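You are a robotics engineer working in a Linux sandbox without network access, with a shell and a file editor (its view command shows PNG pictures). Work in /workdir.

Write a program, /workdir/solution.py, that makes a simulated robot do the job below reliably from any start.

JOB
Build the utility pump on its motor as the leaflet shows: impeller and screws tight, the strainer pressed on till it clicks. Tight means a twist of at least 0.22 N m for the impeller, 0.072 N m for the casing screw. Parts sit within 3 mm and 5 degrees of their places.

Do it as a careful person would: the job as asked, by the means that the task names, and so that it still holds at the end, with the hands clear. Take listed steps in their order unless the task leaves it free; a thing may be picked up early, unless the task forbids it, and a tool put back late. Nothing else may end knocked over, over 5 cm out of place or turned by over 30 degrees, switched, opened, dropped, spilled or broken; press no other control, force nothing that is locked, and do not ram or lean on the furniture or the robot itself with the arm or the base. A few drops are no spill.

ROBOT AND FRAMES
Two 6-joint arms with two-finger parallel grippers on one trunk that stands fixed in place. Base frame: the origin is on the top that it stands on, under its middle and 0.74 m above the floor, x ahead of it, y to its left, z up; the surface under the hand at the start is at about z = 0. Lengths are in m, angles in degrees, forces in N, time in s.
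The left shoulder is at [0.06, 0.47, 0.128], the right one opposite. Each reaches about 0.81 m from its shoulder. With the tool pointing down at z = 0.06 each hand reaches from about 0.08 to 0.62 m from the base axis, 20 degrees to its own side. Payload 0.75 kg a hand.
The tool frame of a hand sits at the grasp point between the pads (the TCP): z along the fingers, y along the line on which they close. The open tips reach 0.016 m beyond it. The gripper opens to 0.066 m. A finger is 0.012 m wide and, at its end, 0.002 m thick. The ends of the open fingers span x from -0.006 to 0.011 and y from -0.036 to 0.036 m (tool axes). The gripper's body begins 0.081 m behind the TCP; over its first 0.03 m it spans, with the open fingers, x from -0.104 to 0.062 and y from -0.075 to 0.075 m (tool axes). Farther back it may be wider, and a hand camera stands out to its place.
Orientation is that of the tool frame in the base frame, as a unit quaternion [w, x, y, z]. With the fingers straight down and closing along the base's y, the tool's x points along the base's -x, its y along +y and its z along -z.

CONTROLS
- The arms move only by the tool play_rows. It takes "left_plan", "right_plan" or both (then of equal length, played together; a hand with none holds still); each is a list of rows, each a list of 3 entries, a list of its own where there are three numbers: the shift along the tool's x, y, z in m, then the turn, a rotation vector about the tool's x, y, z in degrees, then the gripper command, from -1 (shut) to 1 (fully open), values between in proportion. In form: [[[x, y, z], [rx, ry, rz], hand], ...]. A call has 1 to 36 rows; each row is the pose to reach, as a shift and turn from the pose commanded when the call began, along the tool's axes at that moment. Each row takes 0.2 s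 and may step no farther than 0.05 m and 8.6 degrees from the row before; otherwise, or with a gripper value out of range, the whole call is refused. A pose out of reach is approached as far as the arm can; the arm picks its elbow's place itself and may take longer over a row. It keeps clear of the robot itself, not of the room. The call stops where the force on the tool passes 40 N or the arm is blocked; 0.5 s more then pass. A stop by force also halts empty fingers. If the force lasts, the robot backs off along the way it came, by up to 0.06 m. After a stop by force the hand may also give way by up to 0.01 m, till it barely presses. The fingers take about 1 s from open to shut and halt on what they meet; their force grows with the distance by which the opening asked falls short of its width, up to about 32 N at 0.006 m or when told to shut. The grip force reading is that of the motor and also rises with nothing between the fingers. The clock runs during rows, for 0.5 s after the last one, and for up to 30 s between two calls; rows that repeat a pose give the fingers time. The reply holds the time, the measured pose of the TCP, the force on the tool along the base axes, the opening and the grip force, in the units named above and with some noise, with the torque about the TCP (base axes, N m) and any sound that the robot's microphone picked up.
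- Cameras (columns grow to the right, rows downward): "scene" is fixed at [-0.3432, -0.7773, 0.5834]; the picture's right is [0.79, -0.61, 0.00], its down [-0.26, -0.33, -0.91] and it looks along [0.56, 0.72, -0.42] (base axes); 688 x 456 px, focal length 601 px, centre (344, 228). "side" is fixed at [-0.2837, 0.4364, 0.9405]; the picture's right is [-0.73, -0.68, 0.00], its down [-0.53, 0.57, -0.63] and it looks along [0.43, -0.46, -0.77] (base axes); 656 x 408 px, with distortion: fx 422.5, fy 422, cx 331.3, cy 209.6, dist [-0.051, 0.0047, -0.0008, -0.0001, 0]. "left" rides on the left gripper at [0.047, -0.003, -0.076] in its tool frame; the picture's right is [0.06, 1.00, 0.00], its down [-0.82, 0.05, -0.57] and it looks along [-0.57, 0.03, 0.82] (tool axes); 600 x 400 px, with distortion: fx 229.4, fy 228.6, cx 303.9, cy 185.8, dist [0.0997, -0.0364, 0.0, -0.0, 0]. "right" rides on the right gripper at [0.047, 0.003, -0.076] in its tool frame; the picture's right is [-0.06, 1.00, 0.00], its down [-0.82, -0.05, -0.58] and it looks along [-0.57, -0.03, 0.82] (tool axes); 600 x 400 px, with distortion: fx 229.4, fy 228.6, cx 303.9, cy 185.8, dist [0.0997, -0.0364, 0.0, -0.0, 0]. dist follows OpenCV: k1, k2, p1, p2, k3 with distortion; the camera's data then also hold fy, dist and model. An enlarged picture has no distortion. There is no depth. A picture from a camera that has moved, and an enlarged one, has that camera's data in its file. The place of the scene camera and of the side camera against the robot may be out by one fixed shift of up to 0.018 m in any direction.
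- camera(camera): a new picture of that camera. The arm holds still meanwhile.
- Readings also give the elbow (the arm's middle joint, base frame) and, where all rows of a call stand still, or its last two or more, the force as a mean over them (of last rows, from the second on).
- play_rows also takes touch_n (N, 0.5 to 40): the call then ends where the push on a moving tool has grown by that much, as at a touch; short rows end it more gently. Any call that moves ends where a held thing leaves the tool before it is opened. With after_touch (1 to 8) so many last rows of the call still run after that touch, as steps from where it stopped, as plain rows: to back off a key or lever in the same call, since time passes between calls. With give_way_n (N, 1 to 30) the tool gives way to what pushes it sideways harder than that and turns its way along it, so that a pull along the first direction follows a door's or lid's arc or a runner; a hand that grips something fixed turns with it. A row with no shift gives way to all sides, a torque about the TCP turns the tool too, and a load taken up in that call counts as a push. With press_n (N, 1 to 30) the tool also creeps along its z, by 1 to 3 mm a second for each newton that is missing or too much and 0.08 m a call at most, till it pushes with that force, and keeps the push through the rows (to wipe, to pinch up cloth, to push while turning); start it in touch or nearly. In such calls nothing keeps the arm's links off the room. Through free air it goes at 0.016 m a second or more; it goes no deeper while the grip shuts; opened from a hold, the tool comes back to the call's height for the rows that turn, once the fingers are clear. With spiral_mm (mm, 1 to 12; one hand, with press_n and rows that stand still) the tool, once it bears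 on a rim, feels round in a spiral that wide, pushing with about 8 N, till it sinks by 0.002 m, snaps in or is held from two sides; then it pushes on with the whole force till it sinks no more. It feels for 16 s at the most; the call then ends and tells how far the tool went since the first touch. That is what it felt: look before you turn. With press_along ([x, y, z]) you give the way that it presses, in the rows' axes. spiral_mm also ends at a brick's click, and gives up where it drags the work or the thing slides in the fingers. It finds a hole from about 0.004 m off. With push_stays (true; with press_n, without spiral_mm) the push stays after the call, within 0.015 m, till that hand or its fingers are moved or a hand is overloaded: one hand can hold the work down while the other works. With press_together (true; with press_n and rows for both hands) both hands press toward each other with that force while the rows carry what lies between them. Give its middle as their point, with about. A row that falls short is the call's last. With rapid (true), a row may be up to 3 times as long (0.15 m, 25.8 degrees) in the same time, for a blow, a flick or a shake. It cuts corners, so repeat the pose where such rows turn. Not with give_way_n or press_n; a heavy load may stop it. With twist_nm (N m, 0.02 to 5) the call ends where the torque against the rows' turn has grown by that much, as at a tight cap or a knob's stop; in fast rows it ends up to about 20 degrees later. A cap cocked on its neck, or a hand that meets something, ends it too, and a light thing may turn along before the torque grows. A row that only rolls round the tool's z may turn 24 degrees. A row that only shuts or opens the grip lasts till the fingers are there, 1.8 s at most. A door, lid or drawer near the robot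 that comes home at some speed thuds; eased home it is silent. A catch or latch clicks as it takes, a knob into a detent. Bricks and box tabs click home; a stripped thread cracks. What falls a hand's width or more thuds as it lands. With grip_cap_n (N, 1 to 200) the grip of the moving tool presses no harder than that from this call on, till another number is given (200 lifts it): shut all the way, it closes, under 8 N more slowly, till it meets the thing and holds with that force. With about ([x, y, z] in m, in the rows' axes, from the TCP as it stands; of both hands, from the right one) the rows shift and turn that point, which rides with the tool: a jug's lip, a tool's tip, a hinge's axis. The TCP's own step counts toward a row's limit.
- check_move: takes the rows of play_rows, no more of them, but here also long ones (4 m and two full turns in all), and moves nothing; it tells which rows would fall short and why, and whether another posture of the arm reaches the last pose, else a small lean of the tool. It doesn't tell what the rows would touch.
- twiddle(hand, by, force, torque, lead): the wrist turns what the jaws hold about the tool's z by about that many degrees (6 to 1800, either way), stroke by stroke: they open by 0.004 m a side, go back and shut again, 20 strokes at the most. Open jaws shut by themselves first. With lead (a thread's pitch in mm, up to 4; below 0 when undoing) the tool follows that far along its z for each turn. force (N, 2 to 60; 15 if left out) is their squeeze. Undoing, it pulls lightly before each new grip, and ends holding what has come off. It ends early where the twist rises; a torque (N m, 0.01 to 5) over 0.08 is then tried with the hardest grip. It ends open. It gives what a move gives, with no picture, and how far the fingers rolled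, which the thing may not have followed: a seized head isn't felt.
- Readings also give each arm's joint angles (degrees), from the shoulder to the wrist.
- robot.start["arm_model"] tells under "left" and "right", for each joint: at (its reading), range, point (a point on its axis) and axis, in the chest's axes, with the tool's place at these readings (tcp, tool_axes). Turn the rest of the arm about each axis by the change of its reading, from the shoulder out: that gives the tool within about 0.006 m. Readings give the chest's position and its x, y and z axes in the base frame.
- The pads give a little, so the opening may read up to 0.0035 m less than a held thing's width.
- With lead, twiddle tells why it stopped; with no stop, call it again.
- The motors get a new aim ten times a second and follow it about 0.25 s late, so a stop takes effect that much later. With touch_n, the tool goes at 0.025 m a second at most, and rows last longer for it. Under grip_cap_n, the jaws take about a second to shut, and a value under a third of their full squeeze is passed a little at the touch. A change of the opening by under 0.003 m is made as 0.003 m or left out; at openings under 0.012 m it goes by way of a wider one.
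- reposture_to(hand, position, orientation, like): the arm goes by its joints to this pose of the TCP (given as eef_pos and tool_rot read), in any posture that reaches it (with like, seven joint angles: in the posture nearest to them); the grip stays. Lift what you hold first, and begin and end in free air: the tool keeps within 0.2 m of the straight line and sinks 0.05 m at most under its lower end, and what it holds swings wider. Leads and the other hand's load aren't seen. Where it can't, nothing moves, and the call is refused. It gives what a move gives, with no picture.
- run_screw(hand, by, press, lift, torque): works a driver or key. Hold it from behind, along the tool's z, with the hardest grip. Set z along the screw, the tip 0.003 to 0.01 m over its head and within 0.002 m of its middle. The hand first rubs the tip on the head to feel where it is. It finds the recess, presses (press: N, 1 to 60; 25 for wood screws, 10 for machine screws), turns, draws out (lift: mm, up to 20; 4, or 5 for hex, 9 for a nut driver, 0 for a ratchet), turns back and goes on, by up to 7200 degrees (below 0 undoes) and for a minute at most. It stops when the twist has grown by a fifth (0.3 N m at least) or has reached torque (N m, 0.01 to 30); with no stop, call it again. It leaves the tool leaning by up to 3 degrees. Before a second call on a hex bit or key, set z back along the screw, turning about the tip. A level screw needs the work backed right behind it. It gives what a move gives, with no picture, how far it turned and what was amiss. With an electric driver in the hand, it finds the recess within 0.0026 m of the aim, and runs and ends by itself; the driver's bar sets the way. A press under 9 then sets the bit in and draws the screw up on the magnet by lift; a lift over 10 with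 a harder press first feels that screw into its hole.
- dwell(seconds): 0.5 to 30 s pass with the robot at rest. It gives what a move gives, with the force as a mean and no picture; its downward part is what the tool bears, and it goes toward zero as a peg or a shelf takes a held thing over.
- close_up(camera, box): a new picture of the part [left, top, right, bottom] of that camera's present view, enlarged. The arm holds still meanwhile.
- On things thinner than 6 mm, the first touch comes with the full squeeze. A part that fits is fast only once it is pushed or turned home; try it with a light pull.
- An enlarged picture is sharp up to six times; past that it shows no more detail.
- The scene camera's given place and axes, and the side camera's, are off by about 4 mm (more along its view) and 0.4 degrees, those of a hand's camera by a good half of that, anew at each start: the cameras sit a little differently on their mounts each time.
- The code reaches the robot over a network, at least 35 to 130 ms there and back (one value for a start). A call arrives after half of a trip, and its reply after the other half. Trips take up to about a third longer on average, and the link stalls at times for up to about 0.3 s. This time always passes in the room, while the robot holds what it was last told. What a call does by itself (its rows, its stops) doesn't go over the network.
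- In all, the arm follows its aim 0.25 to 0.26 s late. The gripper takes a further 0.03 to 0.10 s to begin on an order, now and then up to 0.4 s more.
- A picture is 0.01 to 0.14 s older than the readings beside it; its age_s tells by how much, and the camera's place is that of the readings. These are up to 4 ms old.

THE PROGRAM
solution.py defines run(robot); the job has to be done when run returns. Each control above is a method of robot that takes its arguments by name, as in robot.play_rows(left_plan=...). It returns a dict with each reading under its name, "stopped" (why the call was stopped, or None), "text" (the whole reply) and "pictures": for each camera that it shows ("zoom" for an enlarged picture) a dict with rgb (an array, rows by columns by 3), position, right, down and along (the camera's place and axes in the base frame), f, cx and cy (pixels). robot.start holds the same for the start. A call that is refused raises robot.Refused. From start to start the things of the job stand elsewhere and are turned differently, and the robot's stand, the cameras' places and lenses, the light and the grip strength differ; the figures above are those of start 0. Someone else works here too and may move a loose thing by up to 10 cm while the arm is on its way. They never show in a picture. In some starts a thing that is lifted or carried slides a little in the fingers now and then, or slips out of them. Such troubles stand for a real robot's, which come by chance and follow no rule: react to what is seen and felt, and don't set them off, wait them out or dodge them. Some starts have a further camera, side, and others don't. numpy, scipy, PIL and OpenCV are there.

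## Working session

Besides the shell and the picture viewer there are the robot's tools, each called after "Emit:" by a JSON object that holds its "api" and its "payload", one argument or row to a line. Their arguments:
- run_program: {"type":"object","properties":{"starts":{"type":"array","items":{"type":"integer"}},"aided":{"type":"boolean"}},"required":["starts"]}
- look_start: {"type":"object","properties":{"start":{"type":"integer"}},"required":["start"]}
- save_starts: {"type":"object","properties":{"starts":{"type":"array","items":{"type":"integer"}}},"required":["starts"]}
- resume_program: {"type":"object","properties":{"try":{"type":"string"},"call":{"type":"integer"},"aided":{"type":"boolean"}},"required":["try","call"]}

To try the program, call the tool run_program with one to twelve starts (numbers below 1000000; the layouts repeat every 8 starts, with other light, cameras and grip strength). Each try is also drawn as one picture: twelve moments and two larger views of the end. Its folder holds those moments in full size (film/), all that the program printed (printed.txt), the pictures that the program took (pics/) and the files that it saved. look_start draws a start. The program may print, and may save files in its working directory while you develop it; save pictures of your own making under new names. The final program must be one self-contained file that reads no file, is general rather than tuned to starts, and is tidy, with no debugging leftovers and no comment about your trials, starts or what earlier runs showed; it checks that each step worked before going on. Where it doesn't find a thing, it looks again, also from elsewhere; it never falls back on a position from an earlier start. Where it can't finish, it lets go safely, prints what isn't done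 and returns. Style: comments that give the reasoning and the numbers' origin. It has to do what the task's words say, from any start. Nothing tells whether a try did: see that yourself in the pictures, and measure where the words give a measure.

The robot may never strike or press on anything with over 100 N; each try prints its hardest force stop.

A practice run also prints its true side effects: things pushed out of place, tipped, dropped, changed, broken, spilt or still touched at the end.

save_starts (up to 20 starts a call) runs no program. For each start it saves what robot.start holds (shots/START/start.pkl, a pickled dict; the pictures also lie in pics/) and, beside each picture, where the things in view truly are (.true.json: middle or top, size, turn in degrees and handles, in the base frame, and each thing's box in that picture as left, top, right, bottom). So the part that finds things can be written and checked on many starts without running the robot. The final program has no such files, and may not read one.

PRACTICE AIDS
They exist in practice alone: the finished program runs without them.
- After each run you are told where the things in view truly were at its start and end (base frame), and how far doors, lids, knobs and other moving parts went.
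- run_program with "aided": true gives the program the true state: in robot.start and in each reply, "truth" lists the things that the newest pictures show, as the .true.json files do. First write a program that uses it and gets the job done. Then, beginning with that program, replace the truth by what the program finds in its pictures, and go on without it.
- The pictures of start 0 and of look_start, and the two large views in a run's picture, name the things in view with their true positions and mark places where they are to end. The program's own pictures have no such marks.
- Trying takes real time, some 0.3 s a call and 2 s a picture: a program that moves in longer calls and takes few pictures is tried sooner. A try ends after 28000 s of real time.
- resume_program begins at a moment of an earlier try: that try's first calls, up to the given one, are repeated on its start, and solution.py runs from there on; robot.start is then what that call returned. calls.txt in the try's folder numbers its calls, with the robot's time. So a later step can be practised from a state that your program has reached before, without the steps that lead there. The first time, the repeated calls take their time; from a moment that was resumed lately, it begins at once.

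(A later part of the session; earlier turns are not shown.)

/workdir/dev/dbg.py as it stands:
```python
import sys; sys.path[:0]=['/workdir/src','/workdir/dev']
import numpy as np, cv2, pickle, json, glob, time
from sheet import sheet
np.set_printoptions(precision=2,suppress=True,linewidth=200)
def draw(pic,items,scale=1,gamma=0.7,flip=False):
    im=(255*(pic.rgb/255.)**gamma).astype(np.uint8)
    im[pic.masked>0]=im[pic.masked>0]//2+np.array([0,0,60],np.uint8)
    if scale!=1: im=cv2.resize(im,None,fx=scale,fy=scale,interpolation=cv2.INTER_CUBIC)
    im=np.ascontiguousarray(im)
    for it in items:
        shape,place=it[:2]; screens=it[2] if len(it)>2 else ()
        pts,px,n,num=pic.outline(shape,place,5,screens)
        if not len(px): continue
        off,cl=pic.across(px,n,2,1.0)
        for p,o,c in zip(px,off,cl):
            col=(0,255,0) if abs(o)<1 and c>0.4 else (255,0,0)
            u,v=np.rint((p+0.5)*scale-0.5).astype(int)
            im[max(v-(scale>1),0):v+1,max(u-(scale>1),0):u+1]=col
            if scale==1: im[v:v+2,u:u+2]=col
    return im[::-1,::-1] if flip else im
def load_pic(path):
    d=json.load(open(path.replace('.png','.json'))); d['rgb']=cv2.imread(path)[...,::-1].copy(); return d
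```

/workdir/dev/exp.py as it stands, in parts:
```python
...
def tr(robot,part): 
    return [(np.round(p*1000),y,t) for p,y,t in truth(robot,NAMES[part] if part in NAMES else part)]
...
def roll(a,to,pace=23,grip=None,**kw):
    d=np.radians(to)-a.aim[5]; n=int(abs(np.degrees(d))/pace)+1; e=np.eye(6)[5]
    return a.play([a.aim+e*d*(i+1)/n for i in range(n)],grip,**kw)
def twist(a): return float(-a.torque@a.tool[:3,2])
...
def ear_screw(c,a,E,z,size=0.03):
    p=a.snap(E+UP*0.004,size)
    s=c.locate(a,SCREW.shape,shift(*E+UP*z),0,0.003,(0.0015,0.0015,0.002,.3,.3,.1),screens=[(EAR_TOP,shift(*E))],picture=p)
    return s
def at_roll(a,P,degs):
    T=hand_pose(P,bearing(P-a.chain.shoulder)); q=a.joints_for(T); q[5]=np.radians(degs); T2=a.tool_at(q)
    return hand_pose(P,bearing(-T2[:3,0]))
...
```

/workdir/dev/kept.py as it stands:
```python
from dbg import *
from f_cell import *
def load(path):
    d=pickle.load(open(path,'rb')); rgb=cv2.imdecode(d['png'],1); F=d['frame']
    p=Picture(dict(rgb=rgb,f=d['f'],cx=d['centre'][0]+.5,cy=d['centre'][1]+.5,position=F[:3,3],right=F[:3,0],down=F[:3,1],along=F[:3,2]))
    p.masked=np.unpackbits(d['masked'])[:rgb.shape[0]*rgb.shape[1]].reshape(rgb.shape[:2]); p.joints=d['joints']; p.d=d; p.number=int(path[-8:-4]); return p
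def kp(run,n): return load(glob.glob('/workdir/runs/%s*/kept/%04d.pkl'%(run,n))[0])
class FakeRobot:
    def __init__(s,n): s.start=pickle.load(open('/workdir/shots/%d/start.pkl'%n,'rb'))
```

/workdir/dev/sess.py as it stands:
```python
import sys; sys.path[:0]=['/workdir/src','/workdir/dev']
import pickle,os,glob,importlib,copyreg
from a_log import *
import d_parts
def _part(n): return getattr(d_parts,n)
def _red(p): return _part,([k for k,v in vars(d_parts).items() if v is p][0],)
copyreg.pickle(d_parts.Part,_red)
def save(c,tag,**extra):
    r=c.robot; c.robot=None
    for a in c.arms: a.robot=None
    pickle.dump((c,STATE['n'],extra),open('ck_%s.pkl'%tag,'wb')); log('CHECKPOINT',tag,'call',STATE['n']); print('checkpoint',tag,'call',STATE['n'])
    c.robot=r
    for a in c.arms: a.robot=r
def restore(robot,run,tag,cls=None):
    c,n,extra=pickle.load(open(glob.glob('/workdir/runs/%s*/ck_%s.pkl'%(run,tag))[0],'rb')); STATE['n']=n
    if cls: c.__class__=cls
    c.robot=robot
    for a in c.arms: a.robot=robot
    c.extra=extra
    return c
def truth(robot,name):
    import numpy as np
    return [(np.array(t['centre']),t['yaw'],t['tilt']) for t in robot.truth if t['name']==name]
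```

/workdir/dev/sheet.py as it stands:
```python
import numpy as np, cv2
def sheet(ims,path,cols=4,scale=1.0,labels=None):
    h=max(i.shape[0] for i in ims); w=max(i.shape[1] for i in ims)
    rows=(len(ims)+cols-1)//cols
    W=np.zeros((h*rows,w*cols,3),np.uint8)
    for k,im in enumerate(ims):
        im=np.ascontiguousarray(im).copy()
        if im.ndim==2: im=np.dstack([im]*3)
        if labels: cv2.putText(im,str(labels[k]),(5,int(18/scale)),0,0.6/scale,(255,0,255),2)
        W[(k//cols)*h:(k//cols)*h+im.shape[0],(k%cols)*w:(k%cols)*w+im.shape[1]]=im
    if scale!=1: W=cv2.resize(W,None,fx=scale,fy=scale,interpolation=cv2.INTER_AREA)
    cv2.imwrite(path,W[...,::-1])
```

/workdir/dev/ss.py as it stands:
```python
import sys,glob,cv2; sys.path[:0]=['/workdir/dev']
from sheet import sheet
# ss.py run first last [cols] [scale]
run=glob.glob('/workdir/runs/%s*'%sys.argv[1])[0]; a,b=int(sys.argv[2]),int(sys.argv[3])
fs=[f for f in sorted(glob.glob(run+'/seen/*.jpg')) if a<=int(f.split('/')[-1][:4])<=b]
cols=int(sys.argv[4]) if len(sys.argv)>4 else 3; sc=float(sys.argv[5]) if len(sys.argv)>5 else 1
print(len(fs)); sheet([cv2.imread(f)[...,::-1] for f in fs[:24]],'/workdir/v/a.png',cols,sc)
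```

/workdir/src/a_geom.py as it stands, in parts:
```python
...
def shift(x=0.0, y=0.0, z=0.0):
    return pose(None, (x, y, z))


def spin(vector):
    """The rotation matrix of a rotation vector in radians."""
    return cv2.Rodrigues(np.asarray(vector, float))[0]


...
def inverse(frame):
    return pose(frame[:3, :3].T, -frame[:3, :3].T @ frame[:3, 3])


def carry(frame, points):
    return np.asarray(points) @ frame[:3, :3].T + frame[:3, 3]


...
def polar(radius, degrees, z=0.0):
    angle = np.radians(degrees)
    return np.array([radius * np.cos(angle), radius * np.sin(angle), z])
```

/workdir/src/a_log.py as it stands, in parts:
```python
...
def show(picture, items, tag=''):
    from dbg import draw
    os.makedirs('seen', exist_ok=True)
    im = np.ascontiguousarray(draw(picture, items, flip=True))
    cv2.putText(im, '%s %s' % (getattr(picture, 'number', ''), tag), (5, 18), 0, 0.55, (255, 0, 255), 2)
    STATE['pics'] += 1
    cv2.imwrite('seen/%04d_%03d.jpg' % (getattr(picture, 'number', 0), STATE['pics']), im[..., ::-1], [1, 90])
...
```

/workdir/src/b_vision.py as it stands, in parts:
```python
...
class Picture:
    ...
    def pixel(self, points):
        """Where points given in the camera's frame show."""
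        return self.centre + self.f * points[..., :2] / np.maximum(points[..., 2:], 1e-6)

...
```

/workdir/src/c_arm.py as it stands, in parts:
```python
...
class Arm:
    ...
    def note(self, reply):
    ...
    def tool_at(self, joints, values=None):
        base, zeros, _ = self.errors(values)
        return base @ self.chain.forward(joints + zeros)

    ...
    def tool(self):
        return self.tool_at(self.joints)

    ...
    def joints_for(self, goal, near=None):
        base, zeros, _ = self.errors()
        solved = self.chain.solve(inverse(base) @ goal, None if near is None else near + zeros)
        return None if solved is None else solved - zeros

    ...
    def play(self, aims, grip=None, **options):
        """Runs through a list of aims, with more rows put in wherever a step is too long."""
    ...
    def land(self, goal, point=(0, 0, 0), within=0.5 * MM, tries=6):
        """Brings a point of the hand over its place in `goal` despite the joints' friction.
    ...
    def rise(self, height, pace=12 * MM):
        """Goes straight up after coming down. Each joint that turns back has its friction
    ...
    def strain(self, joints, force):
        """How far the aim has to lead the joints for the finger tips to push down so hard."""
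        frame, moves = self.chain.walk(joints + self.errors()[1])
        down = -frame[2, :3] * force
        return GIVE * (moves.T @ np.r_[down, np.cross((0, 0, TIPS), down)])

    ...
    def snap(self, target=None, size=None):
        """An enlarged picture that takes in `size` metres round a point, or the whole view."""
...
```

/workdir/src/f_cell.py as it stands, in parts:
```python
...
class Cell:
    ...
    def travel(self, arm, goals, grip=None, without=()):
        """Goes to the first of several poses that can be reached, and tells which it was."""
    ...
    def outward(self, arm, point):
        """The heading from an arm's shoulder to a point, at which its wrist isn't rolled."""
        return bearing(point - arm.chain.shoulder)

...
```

View /workdir/v/a.png

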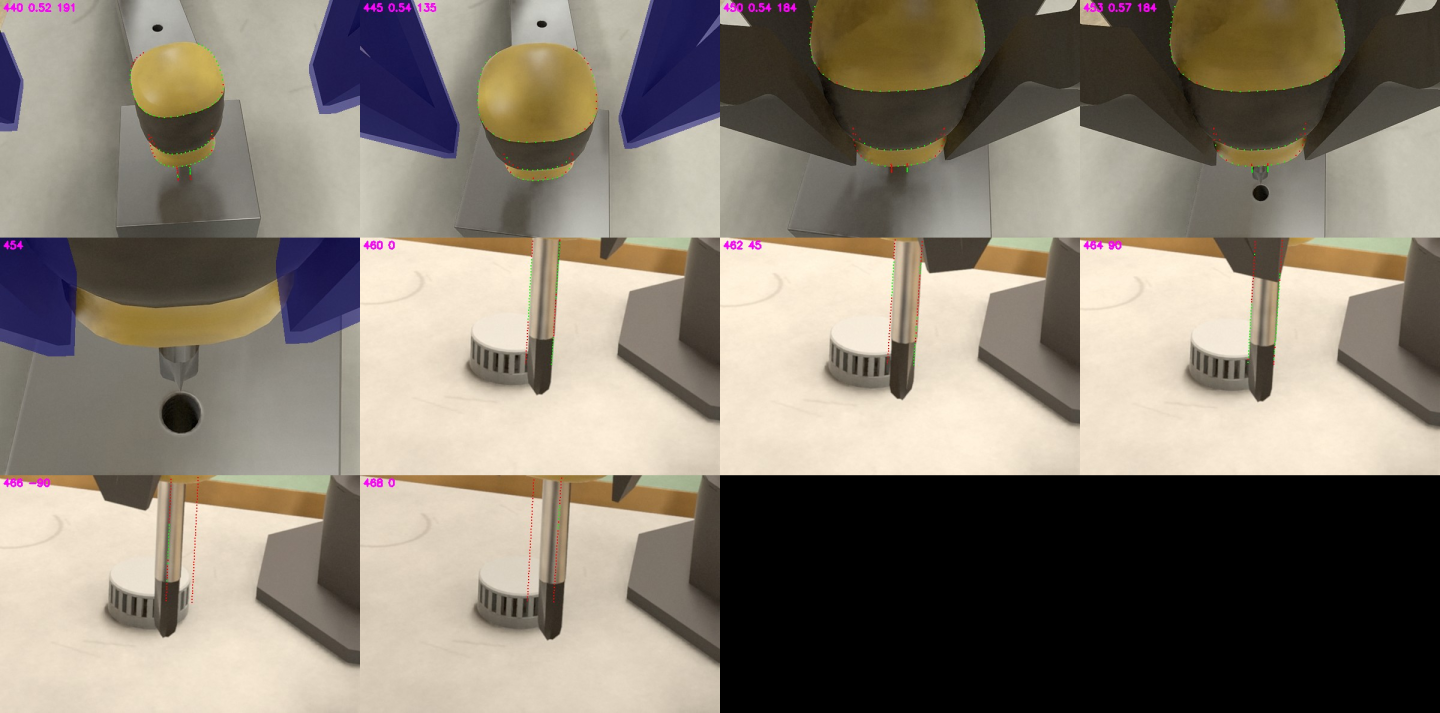

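```bash
cd /workdir; tail -14 runs/034_start15/moves.txt; tail -22 runs/034_start15/calls.txt | cut -c1-150; cat runs/034_start15/printed.txt | tail; ls runs/034_start15
```

```text
446 right 6 97.153 -25.421 144.768 -2.257 59.033 -4.315 96.927 -25.593 144.745 -3.393 59.646 -4.752 0.0556 0.3 1.4 3.9 -0.13 -0.08 0.13
447 right 3 97.153 -23.487 146.574 -2.341 55.296 -4.152 96.888 -23.643 146.627 -3.344 55.820 -4.374 0.0556 1.1 1.8 3.3 -0.16 0.03 0.07
448 right 1 97.153 -23.363 146.675 -2.347 55.071 -4.142 96.897 -23.611 146.727 -3.556 55.537 -4.076 0.0556 1.0 1.3 4.7 -0.2 0.06 0.07
449 right 2 97.153 -23.363 146.675 -2.347 55.071 -4.142 96.903 -23.429 146.749 -3.557 55.496 -4.063 0.0272 0.04 2.07 5.25 -0.17 -0.12 -0.1
451 right 5 97.153 -26.584 144.281 -2.157 59.733 -4.650 96.938 -26.184 145.224 -3.215 59.605 -4.258 0.0272 -0.1 1.2 -7.0 0.24 -0.01 -0.12
452 right 9 97.153 -30.153 139.339 -2.020 68.239 -4.969 96.916 -29.825 140.372 -2.980 68.413 -4.642 0.0272 0.8 0.2 -5.9 0.12 -0.05 -0.05
456 right 8 75.233 4.888 84.174 -0.060 89.564 0.308 75.768 5.151 84.953 -1.194 89.704 0.021 0.0272 -2.9 -9.5 -6.3 0.1 -0.12 0.14
458 left 10 80.851 0.604 94.455 -1.179 42.288 -4.196 80.335 1.129 95.116 -0.571 43.188 -4.852 0.0655 -0.9 10.1 -3.7 0.18 0.02 0.11
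459 right 1 75.233 4.888 84.174 -0.060 89.564 0.000 75.753 5.236 84.786 -1.194 89.786 0.005 0.0272 -2.3 -8.1 -4.2 0.12 -0.07 0.14
461 right 2 75.233 4.888 84.174 -0.060 89.564 45.000 75.758 5.179 84.781 -0.976 89.748 44.253 0.0272 -2.7 -6.4 -4.8 0.12 -0.08 0.11
463 right 2 75.233 4.888 84.174 -0.060 89.564 90.000 75.719 5.175 84.785 -0.962 89.786 89.460 0.0272 -2.5 -6.6 -4.3 0.07 0.03 0.12
465 right 8 75.233 4.888 84.174 -0.060 89.564 -90.000 75.367 5.230 84.697 -1.042 89.715 -89.270 0.0272 -2.2 -5.8 -3.0 0.01 -0.06 -0.1
467 right 4 75.233 4.888 84.174 -0.060 89.564 0.000 75.607 5.260 84.601 -1.014 89.805 -0.053 0.0272 0.0 -0.7 -1.0 -0.13 0.03 0.13
470 left 14 48.034 -24.482 109.607 -0.494 91.705 42.650 48.303 -23.683 109.555 -0.552 91.652 42.380 0.0655 5.3 -4.4 3.8 -0.11 -0.07 -0.08
449 562.7 s play_rows
450 562.8 s close_up
451 564.5 s play_rows
452 566.9 s play_rows
453 567.0 s close_up
454 567.2 s close_up
455 567.3 s check_move
456 569.5 s play_rows
457 569.6 s check_move
458 572.2 s play_rows
459 573.0 s play_rows
460 573.0 s close_up
461 574.1 s play_rows
462 574.1 s close_up
463 575.1 s play_rows
464 575.2 s close_up
465 577.4 s play_rows
466 577.5 s close_up
467 579.0 s play_rows
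468 579.1 s close_up
469 579.2 s check_move
470 582.6 s play_rows
checkpoint driver call 454
checkpoint driver2 call 470
calls.txt
ck_driver.pkl
ck_driver2.pkl
film
film.png
kept
log.txt
moves.txt
pics
printed.txt
seen
solution.py
```

```bash
cd /workdir; cat > solution.py <<'EOF'
import sys; sys.path[:0]=['/workdir/src','/workdir/dev']
from exp import *
def screws(robot):
    robot.camera(camera='side'); log('truth',[(np.round(p*1000,1).tolist(),y,t) for p,y,t in truth(robot,'casing screw')],tr(robot,CASING))
def run(robot):
    robot=Spy(robot); c=restore(robot,'034','driver2'); L,R=c.arms; a=R; held=c.extra['held']
    for x in c.arms: x.note(robot.start)
    robot.camera(camera='side'); log([t['name'] for t in robot.truth]); screws(robot)
    E=carry(c.motor,np.r_[EARS[2],39.3]*MM); tip=held[:3,3]
    def above(z,r=0):
        T=at_roll(a,E+UP*0.06,r); T[:3,3]=E+UP*z-T[:3,:3]@tip; return T
    c.travel(a,[above(0.04)])
    a.land(above(0.025),tip,0.0015)
    s=ear_screw(c,a,E,0.0062,0.04); E=s.place[:3,3]-UP*0.0062; log('E',E*1000)
    a.land(above(0.0103+0.006),tip,0.0006)
    s=ear_screw(c,a,E,0.0062,0.03)
    save(c,'over2',held=held,E=E)
    for by in (360,720):
        r=robot.run_screw(hand='right',by=by,press=10,lift=4,torque=0.1); a.note(r); log(r['text']); log('tip',(carry(a.tool,tip)-E)*1000,np.degrees(a.tool[:2,2]),np.degrees(a.joints))
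        screws(robot); show(a.snap(E+UP*0.01,0.04),[])
EOF
```

```text
(no output)
```

Emit:
{"api": "resume_program", "payload": {
  "try": "034_start15",
  "call": 470,
  "aided": true
}}

```text
start 15: the program ran to its end; ended at 650 s after 17 calls; force stops 0; side effects: up driver is still touched; picture: runs/035_start15/film.png
truly, at the start (base frame, m): seal seat middle [0.036, 0.229, 0.005], turned -107.0 degrees; shaft seal middle [-0.038, 0.166, 0.006], turned -94.0 degrees; casing gasket middle [0.231, 0.377, 0.016], turned -128.0 degrees; volute casing middle [0.281, -0.207, 0.025], turned -89.0 degrees; impeller middle [0.257, 0.225, 0.006], turned -76.0 degrees; casing screw middle [0.017, -0.115, 0.029], turned -76.0 degrees; casing screw middle [0.037, -0.193, 0.029], turned -76.0 degrees; inlet strainer middle [0.228, -0.396, 0.012], turned -61.0 degrees; leaflet middle [0.476, 0.14, 0.133], turned -79.0 degrees; gasket rest middle [0.231, 0.377, 0.007], turned -128.0 degrees; stubby screwdriver middle [0.05, -0.284, 0.054], turned 83.0 degrees; driver holder middle [0.052, -0.287, 0.018], turned -87.0 degrees
truly, at the end (base frame, m): casing gasket middle [0.176, 0.03, 0.102], turned -165.0 degrees; volute casing middle [0.185, 0.019, 0.129], turned -91.0 degrees; casing screw middle [0.236, 0.03, 0.124], turned -109.0 degrees; casing screw middle [0.142, -0.019, 0.124], turned -81.0 degrees; inlet strainer middle [0.228, -0.396, 0.012], turned -61.0 degrees; stubby screwdriver middle [0.148, -0.015, 0.186], turned 71.0 degrees; screw holder middle [0.027, -0.154, 0.012], turned -76.0 degrees; gasket rest middle [0.231, 0.377, 0.007], turned -128.0 degrees; driver holder middle [0.051, -0.289, 0.018], turned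 -87.0 degrees; leaflet middle [0.476, 0.14, 0.133], turned -79.0 degrees
checkpoint over2 call 481
```

```bash
cd /workdir; grep -v calibration runs/035_start15/log.txt | cut -c1-420; python3 dev/ss.py 035 470 500 2 1
```

```text
[471 0s] ['casing gasket', 'volute casing', 'impeller', 'casing screw', 'casing screw', 'casing screw', 'inlet strainer', 'stubby screwdriver', 'screw holder', 'gasket rest', 'driver holder', 'leaflet']
[472 0s] truth [([142.0, 79.0, 124.0], -87.0, 0), ([236.0, 30.0, 124.0], -109.0, 0), ([142.0, -19.0, 124.0], -83.0, 0)] [(array([184.,  18., 129.]), -91.0, 0)]
[475 586s]   land [ -2.2    3.08 -12.13] 1.33 [ 0.32  0.07 -0.03  1.05 -0.47  0.31]
[476 588s]   land [ 0.87 -0.24 -1.92] 0.39 [ 0.04 -1.59  0.21  0.93 -0.29  0.48]
[477 590s]   land [ 0.28 -0.44 -0.12] 0.31 [ 0.09 -1.62 -0.11  1.05 -0.02  0.18]
[478 590s]   locate 0.73 267 [0.47 0.09 0.04] [-0.05 -0.02 -0.  ]
[478 590s] E [135.6  -18.41 139.34]
[479 592s]   land [-0.44 -0.85 -0.07] 0.31 [ 0.09 -1.62 -0.11  1.05 -0.02  0.18]
[480 593s]   land [-0.19  0.12 -0.46] 0.17 [ 0.   -1.59 -0.16  1.17 -0.1   0.2 ]
[481 593s]   locate 0.67 277 [-0.2   0.12 -0.41] [-0.03  0.03 -0.  ]
[481 593s] CHECKPOINT over2 call 481
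[482 617s] run_screw ['turned: 0.0', 'stopped: the bit has slid off the head']
[482 617s] t: 616.6
left_eef_pos: [0.2216, 0.293, 0.2473]
left_tool_rot: [0.016, 0.049, 0.999, -0.01]
left_ft_force: [1.3, -1.8, 0.6]
left_torque: [0.0, -0.06, -0.04]
left_grip_width: 0.0655
left_gripper_force: 0.1
left_joint angles: [48.0, -23.9, 0.0, 110.0, -0.5, 91.8, 42.3]
left_elbow: [0.015, 0.5199, 0.4261]
right_eef_pos: [0.1333, -0.036, 0.1865]
right_tool_rot: [0.281, -0.529, 0.779, 0.185]
right_ft_force: [1.7, 0.4, -6.7]
right_torque: [0.15, 0.05, 0.03]
right_grip_width: 0.0247
right_gripper_force: 33.3
right_joint angles: [85.5, -5.2, 0.0, 112.8, -19.5, 36.1, 29.3]
right_elbow: [0.0629, -0.4381, 0.4321]
chest position: [-0.0, 0.0001, 0.1279]
chest axes: [[1.0, 0.0, 0.0], [0.0, 1.0, 0.0], [0.0, 0.0, 1.0]]
turned: 0.0
stopped: the bit has slid off the head
[482 617s] tip [ 9.34  9.54 -0.21] [13.41 32.71] [ 85.5   -5.19 112.83 -19.37  36.04  29.1 ]
[483 617s] truth [([142.0, 79.0, 124.0], -87.0, 0), ([236.0, 30.0, 124.0], -109.0, 0), ([142.0, -19.0, 124.0], -83.0, 0)] [(array([184.,  18., 129.]), -91.0, 0)]
[485 650s] run_screw ['turned: 2.0', 'stopped: the bit has slid off the head']
[485 650s] t: 650.0
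left_eef_pos: [0.2215, 0.2934, 0.2475]
left_tool_rot: [0.016, 0.048, 0.999, -0.01]
left_ft_force: [0.0, 0.0, -0.3]
left_torque: [0.03, -0.04, -0.06]
left_grip_width: 0.0655
left_gripper_force: 0.0
left_joint angles: [48.0, -24.0, 0.0, 110.0, -0.5, 91.8, 42.4]
left_elbow: [0.015, 0.5199, 0.4261]
right_eef_pos: [0.1446, -0.0093, 0.1856]
right_tool_rot: [-0.319, 0.702, -0.624, -0.128]
right_ft_force: [1.7, 10.4, -0.8]
right_torque: [0.15, -0.14, 0.09]
right_grip_width: 0.0247
right_gripper_force: 33.2
right_joint angles: [83.1, -0.7, 0.0, 108.3, -14.9, 33.8, -4.2]
right_elbow: [0.067, -0.415, 0.429]
chest position: [-0.0, 0.0001, 0.1279]
chest axes: [[1.0, 0.0, 0.0], [0.0, 1.0, 0.0], [0.0, 0.0, 1.0]]
turned: 2.0
stopped: the bit has slid off the head
[485 650s] tip [18.67 37.79 -0.46] [12.01 34.02] [ 83.12  -0.72 108.25 -14.98  33.93  -4.1 ]
[486 650s] truth [([142.0, 79.0, 124.0], -87.0, 0), ([236.0, 30.0, 124.0], -109.0, 0), ([142.0, -19.0, 124.0], -81.0, 0)] [(array([185.,  19., 129.]), -91.0, 0)]
4
```

View /workdir/v/a.png

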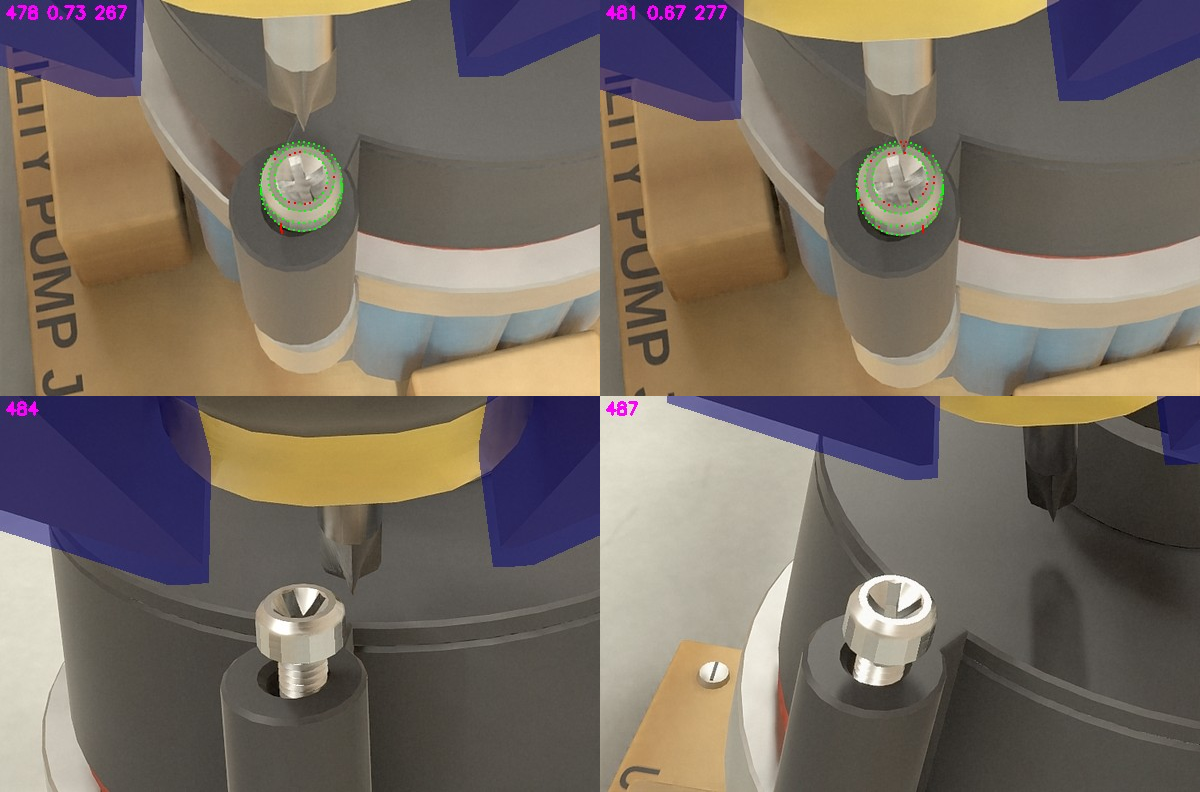

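```bash
cd /workdir
python3 - <<'EOF'
import pickle
s=pickle.load(open('/workdir/shots/15/start.pkl','rb')); print(s['arm_model']['right']['range'])
EOF
cat > solution.py <<'EOF'
import sys; sys.path[:0]=['/workdir/src','/workdir/dev']
from exp import *
def screws(robot):
    robot.camera(camera='side'); log('truth',[(np.round(p*1000,1).tolist(),y,t) for p,y,t in truth(robot,'casing screw')],tr(robot,CASING))
def run(robot):
    robot=Spy(robot); c=restore(robot,'035','over2'); L,R=c.arms; a=R; held=c.extra['held']; E=c.extra['E']; tip=held[:3,3]
    for x in c.arms: x.note(robot.start)
    out=c.outward(a,E)
    def above(z,r=0,lean=0):
        T=at_roll(a,E+UP*0.06,r); T[:3,:3]=spin(np.cross(polar(1,out),UP)*np.radians(lean))@T[:3,:3]; T[:3,3]=E+UP*z-T[:3,:3]@tip; return T
    def where(tag): log(tag,(carry(a.tool,tip)-E)*1000,a.force,'twist %.2f'%twist(a),'roll %.1f'%np.degrees(a.joints[5]))
    top=0.0103
    for lean,force in ((0,3),(0,6),(6,6),(10,6),(14,6),(18,6)):
        log('=== lean',lean,force)
        a.go(above(top+0.012,90,lean)); a.land(above(top+0.003,90,lean),tip,0.0007)
        q=a.joints_for(above(top-0.003,90,lean)); goal=q+a.lead+a.strain(q,force)
        a.play([a.aim+(goal-a.aim)*min(1,(i+1)/4) for i in range(5)]); where('pressed')
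        for r in (45,0,-45,-90):
            roll(a,r); where('rolled')
            if r==0: show(a.snap(E+UP*0.01,0.03),[],'lean %d'%lean)
        a.rise(0.012+force*0.001); where('risen')
        screws(robot); s=ear_screw(c,a,E,top-0.0041,0.03); top=s.place[2,3]-E[2]+0.0041; log('top',top*1000)
EOF
```

```text
[[-175.0, 175.0], [-104.0, 70.0], [0.0, 0.0], [2.0, 178.0], [-175.0, 175.0], [-105.0, 126.0], [-175.0, 175.0]]
```

Emit:
{"api": "resume_program", "payload": {
  "try": "035_start15",
  "call": 481,
  "aided": true
}}

```text
start 15: the program ran to its end; ended at 685 s after 68 calls; force stops 0; side effects: up driver is still touched; picture: runs/036_start15/film.png
truly, at the start (base frame, m): seal seat middle [0.036, 0.229, 0.005], turned -107.0 degrees; shaft seal middle [-0.038, 0.166, 0.006], turned -94.0 degrees; casing gasket middle [0.231, 0.377, 0.016], turned -128.0 degrees; volute casing middle [0.281, -0.207, 0.025], turned -89.0 degrees; impeller middle [0.257, 0.225, 0.006], turned -76.0 degrees; casing screw middle [0.017, -0.115, 0.029], turned -76.0 degrees; casing screw middle [0.037, -0.193, 0.029], turned -76.0 degrees; inlet strainer middle [0.228, -0.396, 0.012], turned -61.0 degrees; leaflet middle [0.476, 0.14, 0.133], turned -79.0 degrees; gasket rest middle [0.231, 0.377, 0.007], turned -128.0 degrees; stubby screwdriver middle [0.05, -0.284, 0.054], turned 83.0 degrees; driver holder middle [0.052, -0.287, 0.018], turned -87.0 degrees
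truly, at the end (base frame, m): casing gasket middle [0.176, 0.03, 0.102], turned -165.0 degrees; volute casing middle [0.184, 0.018, 0.129], turned -91.0 degrees; impeller middle [0.176, 0.03, 0.127], turned 148.0 degrees; casing screw middle [0.142, 0.079, 0.124], turned -87.0 degrees; casing screw middle [0.142, -0.019, 0.124], turned -81.0 degrees; inlet strainer middle [0.228, -0.396, 0.012], turned -61.0 degrees; stubby screwdriver middle [0.132, -0.044, 0.213], turned 109.0 degrees; screw holder middle [0.027, -0.154, 0.012], turned -76.0 degrees; gasket rest middle [0.231, 0.377, 0.007], turned -128.0 degrees; driver holder middle [0.051, -0.289, 0.018], turned -87.0 degrees; leaflet middle [0.476, 0.14, 0.133], turned -79.0 degrees
```

```bash
cd /workdir; grep -v calibration runs/036_start15/log.txt | cut -c1-220; python3 dev/ss.py 036 470 600 4 0.6
```

```text
[481 0s] === lean 0 3
[483 599s]   land [-0.02  0.34  0.65] 0.32 [ 0.   -1.59 -0.16  1.17 -0.1   0.2 ]
[484 600s] pressed [-0.24 -0.63  6.76] [ 2.4 12.2  3.2] twist 0.12 roll 90.2
[485 601s] rolled [-1.03 -0.09  6.58] [ 3.3 12.5  2.5] twist -0.09 roll 45.6
[486 602s] rolled [-2.07 -0.03  6.38] [ 2.3 10.3  2.3] twist -0.13 roll 0.5
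[488 604s] rolled [-2.72 -0.19  6.07] [1.5 7.4 0. ] twist -0.16 roll -44.2
[489 604s] rolled [-2.82 -1.35  6.18] [1.2 6.5 0.2] twist -0.12 roll -89.1
[490 606s] risen [-3.12 -3.08 22.59] [-0.9 -8.9 -5.2] twist -0.10 roll -89.7
[491 606s] truth [([142.0, -19.0, 124.0], -83.0, 0)] [(array([184.,  18., 129.]), -91.0, 0)]
[492 606s]   locate 0.54 275 [-0.33  0.72 -0.15] [ 0.01 -0.   -0.  ]
[492 606s] top 10.147511824742974
[492 606s] === lean 0 6
[494 614s]   land [ 0.4   0.02 -0.11] 0.16 [ 0.   -1.59 -0.16  1.17 -0.1   0.2 ]
[495 615s] pressed [-0.57 -2.04  6.39] [ 1.4  4.2 -0.8] twist 0.11 roll 90.1
[496 616s] rolled [-0.82 -0.48  4.87] [ 2.  10.2  3.3] twist -0.14 roll 46.0
[497 617s] rolled [-1.71 -1.38  4.58] [1.2 6.5 1.8] twist -0.13 roll 0.8
[499 618s] rolled [-2.52 -1.54  4.68] [ 0.1 -2.6 -3.2] twist -0.10 roll -43.9
[500 619s] rolled [-3.25 -2.66  4.81] [-0.8 -4.8 -3.1] twist -0.11 roll -89.0
[501 621s] risen [-3.15 -5.19 24.22] [ -2.1 -12.6  -6.2] twist -0.09 roll -89.5
[502 621s] truth [([142.0, -19.0, 124.0], -83.0, 0)] [(array([184.,  18., 129.]), -91.0, 0)]
[503 621s]   locate 0.56 271 [-0.33  0.36 -0.  ] [-0.02 -0.01  0.  ]
[503 621s] top 10.14282526030106
[503 621s] === lean 6 6
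[505 629s]   land [-0.05 -0.64 11.71] 1.29 [ 0.   -1.59 -0.16  1.17 -0.1   0.2 ]
[506 630s]   land [ 0.04 -0.02 -0.35] 0.47 [ 0.13 -0.36  0.19  0.96 -0.43  0.59]
[507 632s] pressed [-0.72 -1.76  0.56] [0.9 2.4 6.3] twist 0.09 roll 90.6
[508 633s] rolled [-1.94 -0.74  0.73] [1.2 0.7 5. ] twist -0.10 roll 45.8
[509 634s] rolled [-2.86 -0.65  0.77] [ 0.  -0.4  4.6] twist -0.19 roll 0.8
[511 635s] rolled [-3.72 -1.1   0.72] [-0.7 -6.1  1.3] twist -0.11 roll -44.0
[512 636s] rolled [-4.3  -2.04  0.68] [ 0.  -3.8  1.7] twist -0.13 roll -89.2
[513 637s] risen [-5.04 -5.93 16.56] [ -2.  -11.1  -5.4] twist -0.11 roll -89.6
[514 637s] truth [([142.0, -19.0, 124.0], -80.0, 0)] [(array([184.,  18., 129.]), -91.0, 0)]
[515 637s]   locate 0.59 291 [-0.56  0.44 -0.32] [-0.04  0.06 -0.  ]
[515 637s] top 9.817935853473632
[515 637s] === lean 10 6
[517 645s]   land [ 0.11 -0.44 -0.91] 0.23 [ 0.13 -0.36  0.19  0.96 -0.43  0.59]
[518 647s] pressed [-1.05 -2.95  0.73] [0.7 0.2 3.5] twist 0.11 roll 90.3
[519 648s] rolled [-1.08 -2.31 -0.26] [-0.7 -0.7  3.5] twist -0.09 roll 45.8
[520 649s] rolled [-1.32 -2.91 -2.05] [-0.2 -1.9  0.1] twist -0.15 roll 0.9
[522 650s] rolled [-2.   -3.03 -2.2 ] [-0.5 -4.  -1. ] twist -0.13 roll -44.0
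[523 651s] rolled [-1.97 -3.93 -2.31] [ 0.2 -0.8  1.2] twist -0.13 roll -89.1
[524 652s] risen [-3.14 -5.96 14.04] [ 0.3 -3.5 -6.3] twist -0.04 roll -89.4
[525 652s] truth [([142.0, -19.0, 124.0], -81.0, 0)] [(array([184.,  18., 129.]), -91.0, 0)]
[526 652s]   locate 0.60 288 [-0.34  0.84  0.03] [-0.01  0.09 -0.  ]
[526 652s] top 9.850399754088947
[526 652s] === lean 14 6
[528 660s]   land [0.15 0.07 0.18] 0.10 [ 0.13 -0.36  0.19  0.96 -0.43  0.59]
[529 662s] pressed [-0.26 -3.59  0.05] [1.9 1.4 3.6] twist 0.15 roll 90.6
[530 663s] rolled [-0.55 -2.86 -0.19] [0.7 1.7 3.2] twist -0.13 roll 46.1
[531 664s] rolled [-2.55 -2.88 -1.74] [ 0.  -0.1  2.1] twist -0.12 roll 0.5
[533 665s] rolled [-2.96 -4.43 -2.04] [-1.4  0.2  1.7] twist -0.11 roll -44.3
[534 666s] rolled [-2.98 -4.93 -2.69] [-0.3 -4.1 -0.3] twist -0.15 roll -88.8
[535 667s] risen [-4.17 -7.59 12.88] [ 0.9  0.3 -6.3] twist -0.13 roll -89.6
[536 667s] truth [([142.0, -19.0, 124.0], -81.0, 0)] [(array([184.,  18., 129.]), -91.0, 0)]
[537 667s]   locate 0.60 298 [-0.47  0.38  0.06] [-0.07  0.12  0.  ]
[537 667s] top 9.90964799227121
[537 667s] === lean 18 6
[539 675s]   land [-0.69 -0.12 -0.48] 0.26 [ 0.13 -0.36  0.19  0.96 -0.43  0.59]
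[540 677s]   land [ 0.19 -0.47 -0.01] 0.18 [ 0.05 -0.27  0.    1.01 -0.25  0.36]
[541 679s] pressed [-0.62 -4.84  0.09] [1.8 1.2 3.1] twist 0.13 roll 90.4
[542 680s] rolled [-0.87 -5.32 -2.72] [-0.6 -1.9 -0.1] twist -0.09 roll 46.1
[543 681s] rolled [-0.81 -4.73 -2.72] [ 0.2 -1.5  1. ] twist -0.10 roll 0.9
[545 682s] rolled [-2.57 -4.66 -2.97] [ 0.3  1.3 -0.1] twist -0.14 roll -44.0
[546 683s] rolled [-3.83 -5.26 -3.15] [-1.2 -2.5 -0.5] twist -0.08 roll -89.7
[547 684s] risen [-3.84 -8.99 13.69] [ 1.4  0.  -6.2] twist 0.06 roll -89.8
[548 684s] truth [([142.0, -19.0, 124.0], -81.0, 0)] [(array([184.,  18., 129.]), -91.0, 0)]
[549 684s]   locate 0.51 292 [-0.13 -0.09  0.61] [-0.01  0.06 -0.  ]
[549 684s] top 10.515399629168982
12
```

View /workdir/v/a.png

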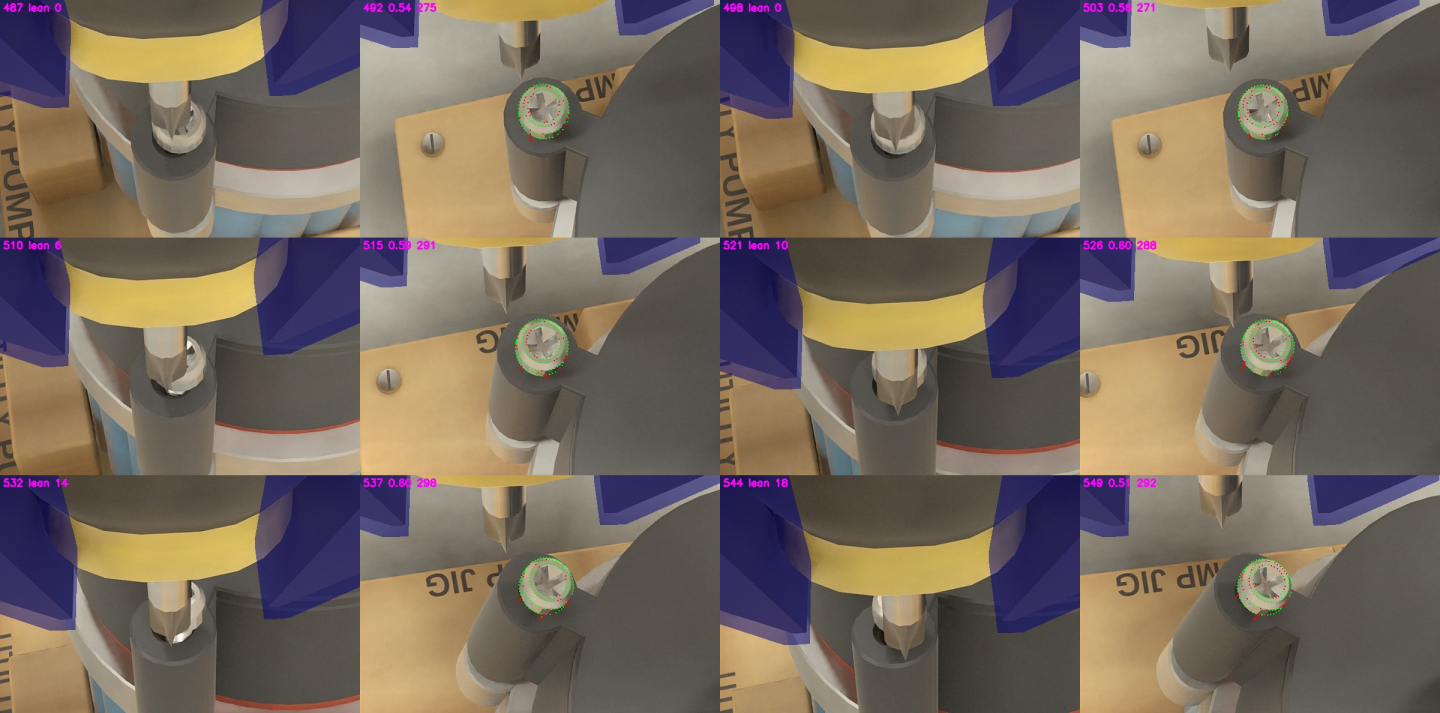

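```bash
cd /workdir; cat > dev/t21.py <<'EOF'
import sys; sys.path[:0]=['/workdir/src','/workdir/dev']
from kept import *
from exp import *
c=restore(None,'035','over2'); a=c.arms[1]; held=c.extra['held']; E=c.extra['E']
ims=[]
for run,n in (('035',481),('036',487),('036',492),('036',498),('036',510),('036',521)):
    p=kp(run,n); p.masked[:]=0; D=inverse(a.mount)@held; S=inverse(p.frame)@shift(*E+UP*0.0062)
    im=np.ascontiguousarray(draw(p,[(DRIVER.shape,D),(SCREW.shape,S)]))
    u=p.pixel(D[:3,3]); cv2.drawMarker(im,tuple(np.rint(u).astype(int).tolist()),(0,0,255),0,12,1); ims.append(im[::-1,::-1])
for n in (460,464):
    p=kp('034',n); q=np.radians({460:[75.753,5.236,84.786,-1.194,89.786,0.005],464:[75.719,5.175,84.785,-0.962,89.786,89.460]}[n]); D=inverse(p.frame)@a.tool_at(q)@held
    im=np.ascontiguousarray(draw(p,[(DRIVER.shape,D)]))
    u=p.pixel(D[:3,3]); cv2.drawMarker(im,tuple(np.rint(u).astype(int).tolist()),(0,0,255),0,12,1); ims.append(im[::-1,::-1])
sheet(ims,'/workdir/v/a.png',3,0.9)
EOF
python3 dev/t21.py
```

```text
(no output)
```

View /workdir/v/a.png

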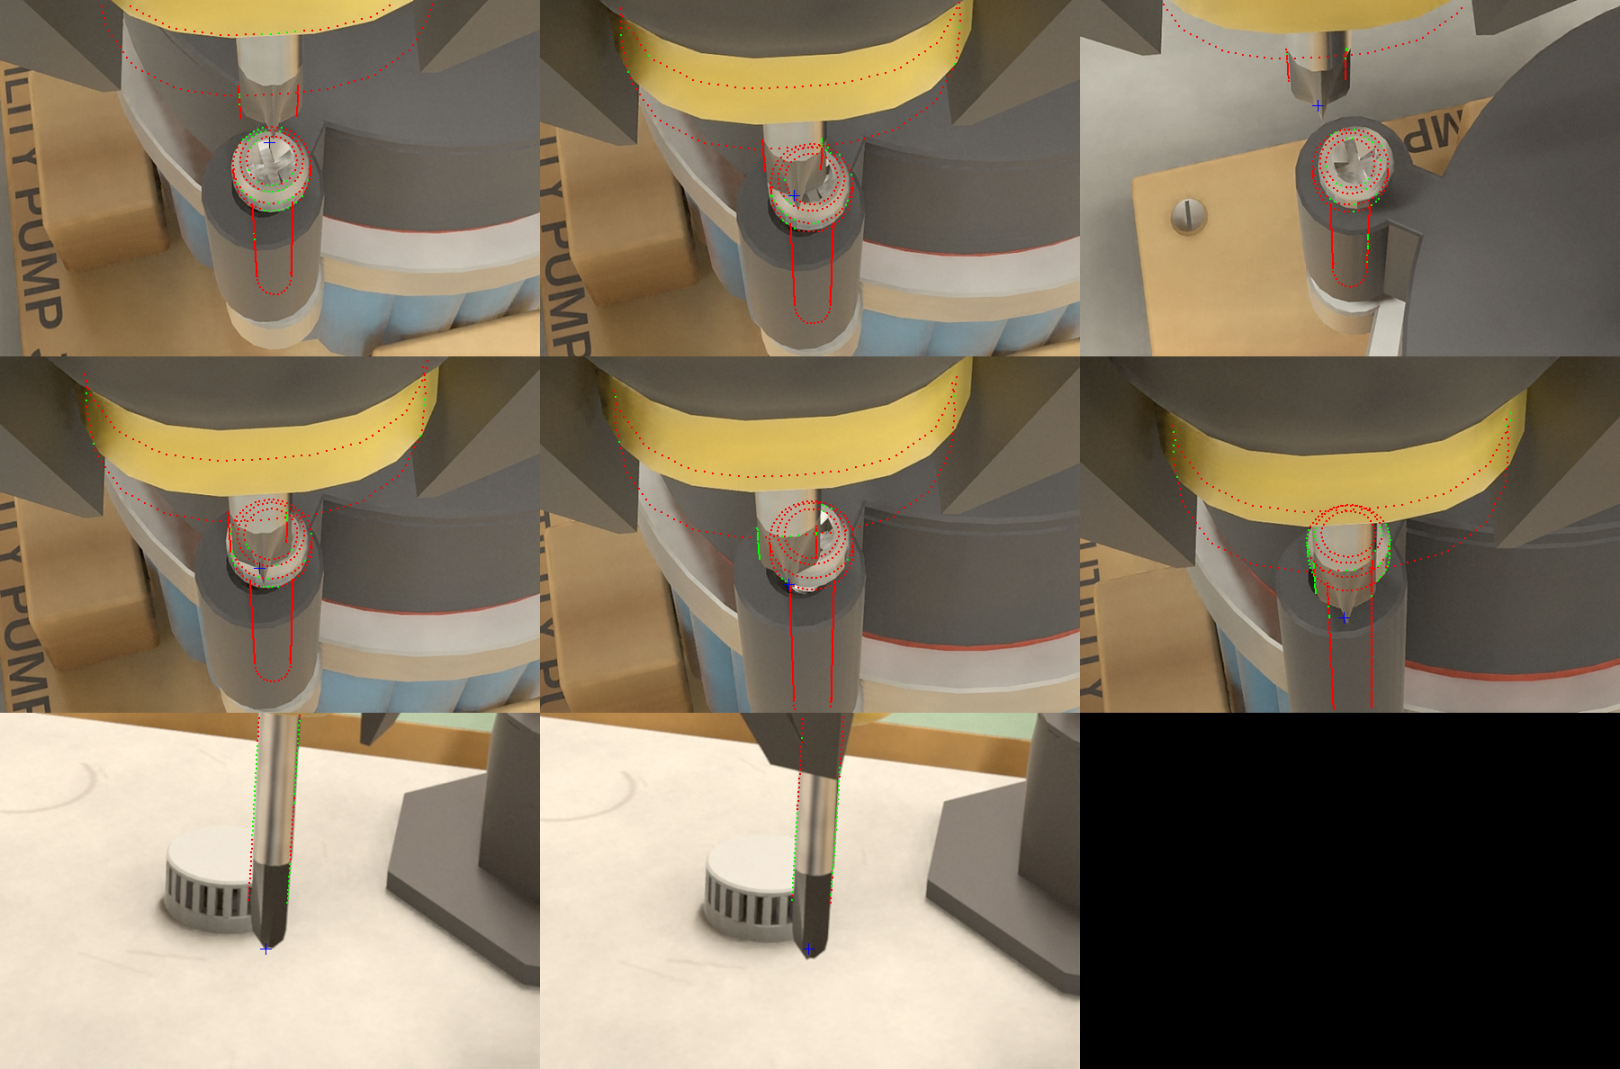

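```bash
cd /workdir; cut -d' ' -f1-3,16- runs/035_start15/moves.txt; cut -d' ' -f1-3,16 runs/036_start15/moves.txt | tr '\n' ';'; cat > dev/t22.py <<'EOF'
import sys; sys.path[:0]=['/workdir/src','/workdir/dev']
from kept import *
ims=[]
for run,n in (('034',445),('034',450),('034',453),('034',454)):
    p=kp(run,n); p.masked[:]=0; ims.append(draw(p,[])[::-1,::-1])
sheet(ims,'/workdir/v/a.png',2,1)
EOF
python3 dev/t22.py; ls runs/033_start15/kept runs/036_start15/pics | head -60 | tr '\n' ' '
```

```text
474 right 4 0.0247 -2.4 -12.4 -6.6 -0.01 0.03 0.06
475 right 6 0.0247 3.1 14.8 3.8 -0.14 -0.03 0.17
476 right 6 0.0247 3.2 15.9 4.0 -0.13 -0.02 0.12
477 right 6 0.0247 3.7 16.4 5.2 -0.16 -0.03 0.13
479 right 6 0.0247 3.8 15.5 3.3 -0.16 -0.03 0.11
480 right 6 0.0247 3.7 15.9 3.2 -0.16 -0.05 0.11
482 right 14 0.0259;483 right 6 0.0259;484 right 5 0.0259;485 right 2 0.0259;486 right 2 0.0259;488 right 2 0.0259;489 right 2 0.0259;490 right 3 0.0259;493 right 27 0.0259;494 right 6 0.0259;495 right 5 0.0259;496 right 2 0.0259;497 right 2 0.0259;499 right 2 0.0252;500 right 2 0.0250;501 right 3 0.0252;504 right 27 0.0252;505 right 6 0.0252;506 right 6 0.0252;507 right 5 0.0252;508 right 2 0.0252;509 right 2 0.0252;511 right 2 0.0252;512 right 2 0.0252;513 right 3 0.0252;516 right 27 0.0252;517 right 6 0.0252;518 right 5 0.0252;519 right 2 0.0250;520 right 2 0.0250;522 right 2 0.0250;523 right 2 0.0250;524 right 3 0.0252;527 right 27 0.0247;528 right 6 0.0247;529 right 5 0.0247;530 right 2 0.0247;531 right 2 0.0247;533 right 2 0.0247;534 right 2 0.0247;535 right 3 0.0247;538 right 27 0.0247;539 right 6 0.0247;540 right 6 0.0247;541 right 5 0.0247;542 right 2 0.0247;543 right 2 0.0247;545 right 2 0.0239;546 right 2 0.0239;547 right 3 0.0239;runs/033_start15/kept: 0440.pkl 0443.pkl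 0446.pkl 0449.pkl 0452.pkl 0455.pkl 0458.pkl 0461.pkl 0464.pkl 0467.pkl  runs/036_start15/pics: 545_zoom.json 545_zoom.png 551_zoom.json 551_zoom.png 555_side.json 555_side.png 556_zoom.json 556_zoom.png 563_zoom.json 563_zoom.png 567_side.json 567_side.png 568_zoom.json 568_zoom.png 575_zoom.json 575_zoom.png 579_side.json 579_side.png 580_zoom.json 580_zoom.png 587_zoom.json 587_zoom.png 591_side.json 591_side.png 592_zoom.json 592_zoom.png 598_zoom.json 598_zoom.png 602_side.json 602_side.png 603_zoom.json 603_zoom.png 611_zoom.json 611_zoom.png 615_side.json 615_side.png 616_zoom.json 616_zoom.png 
```

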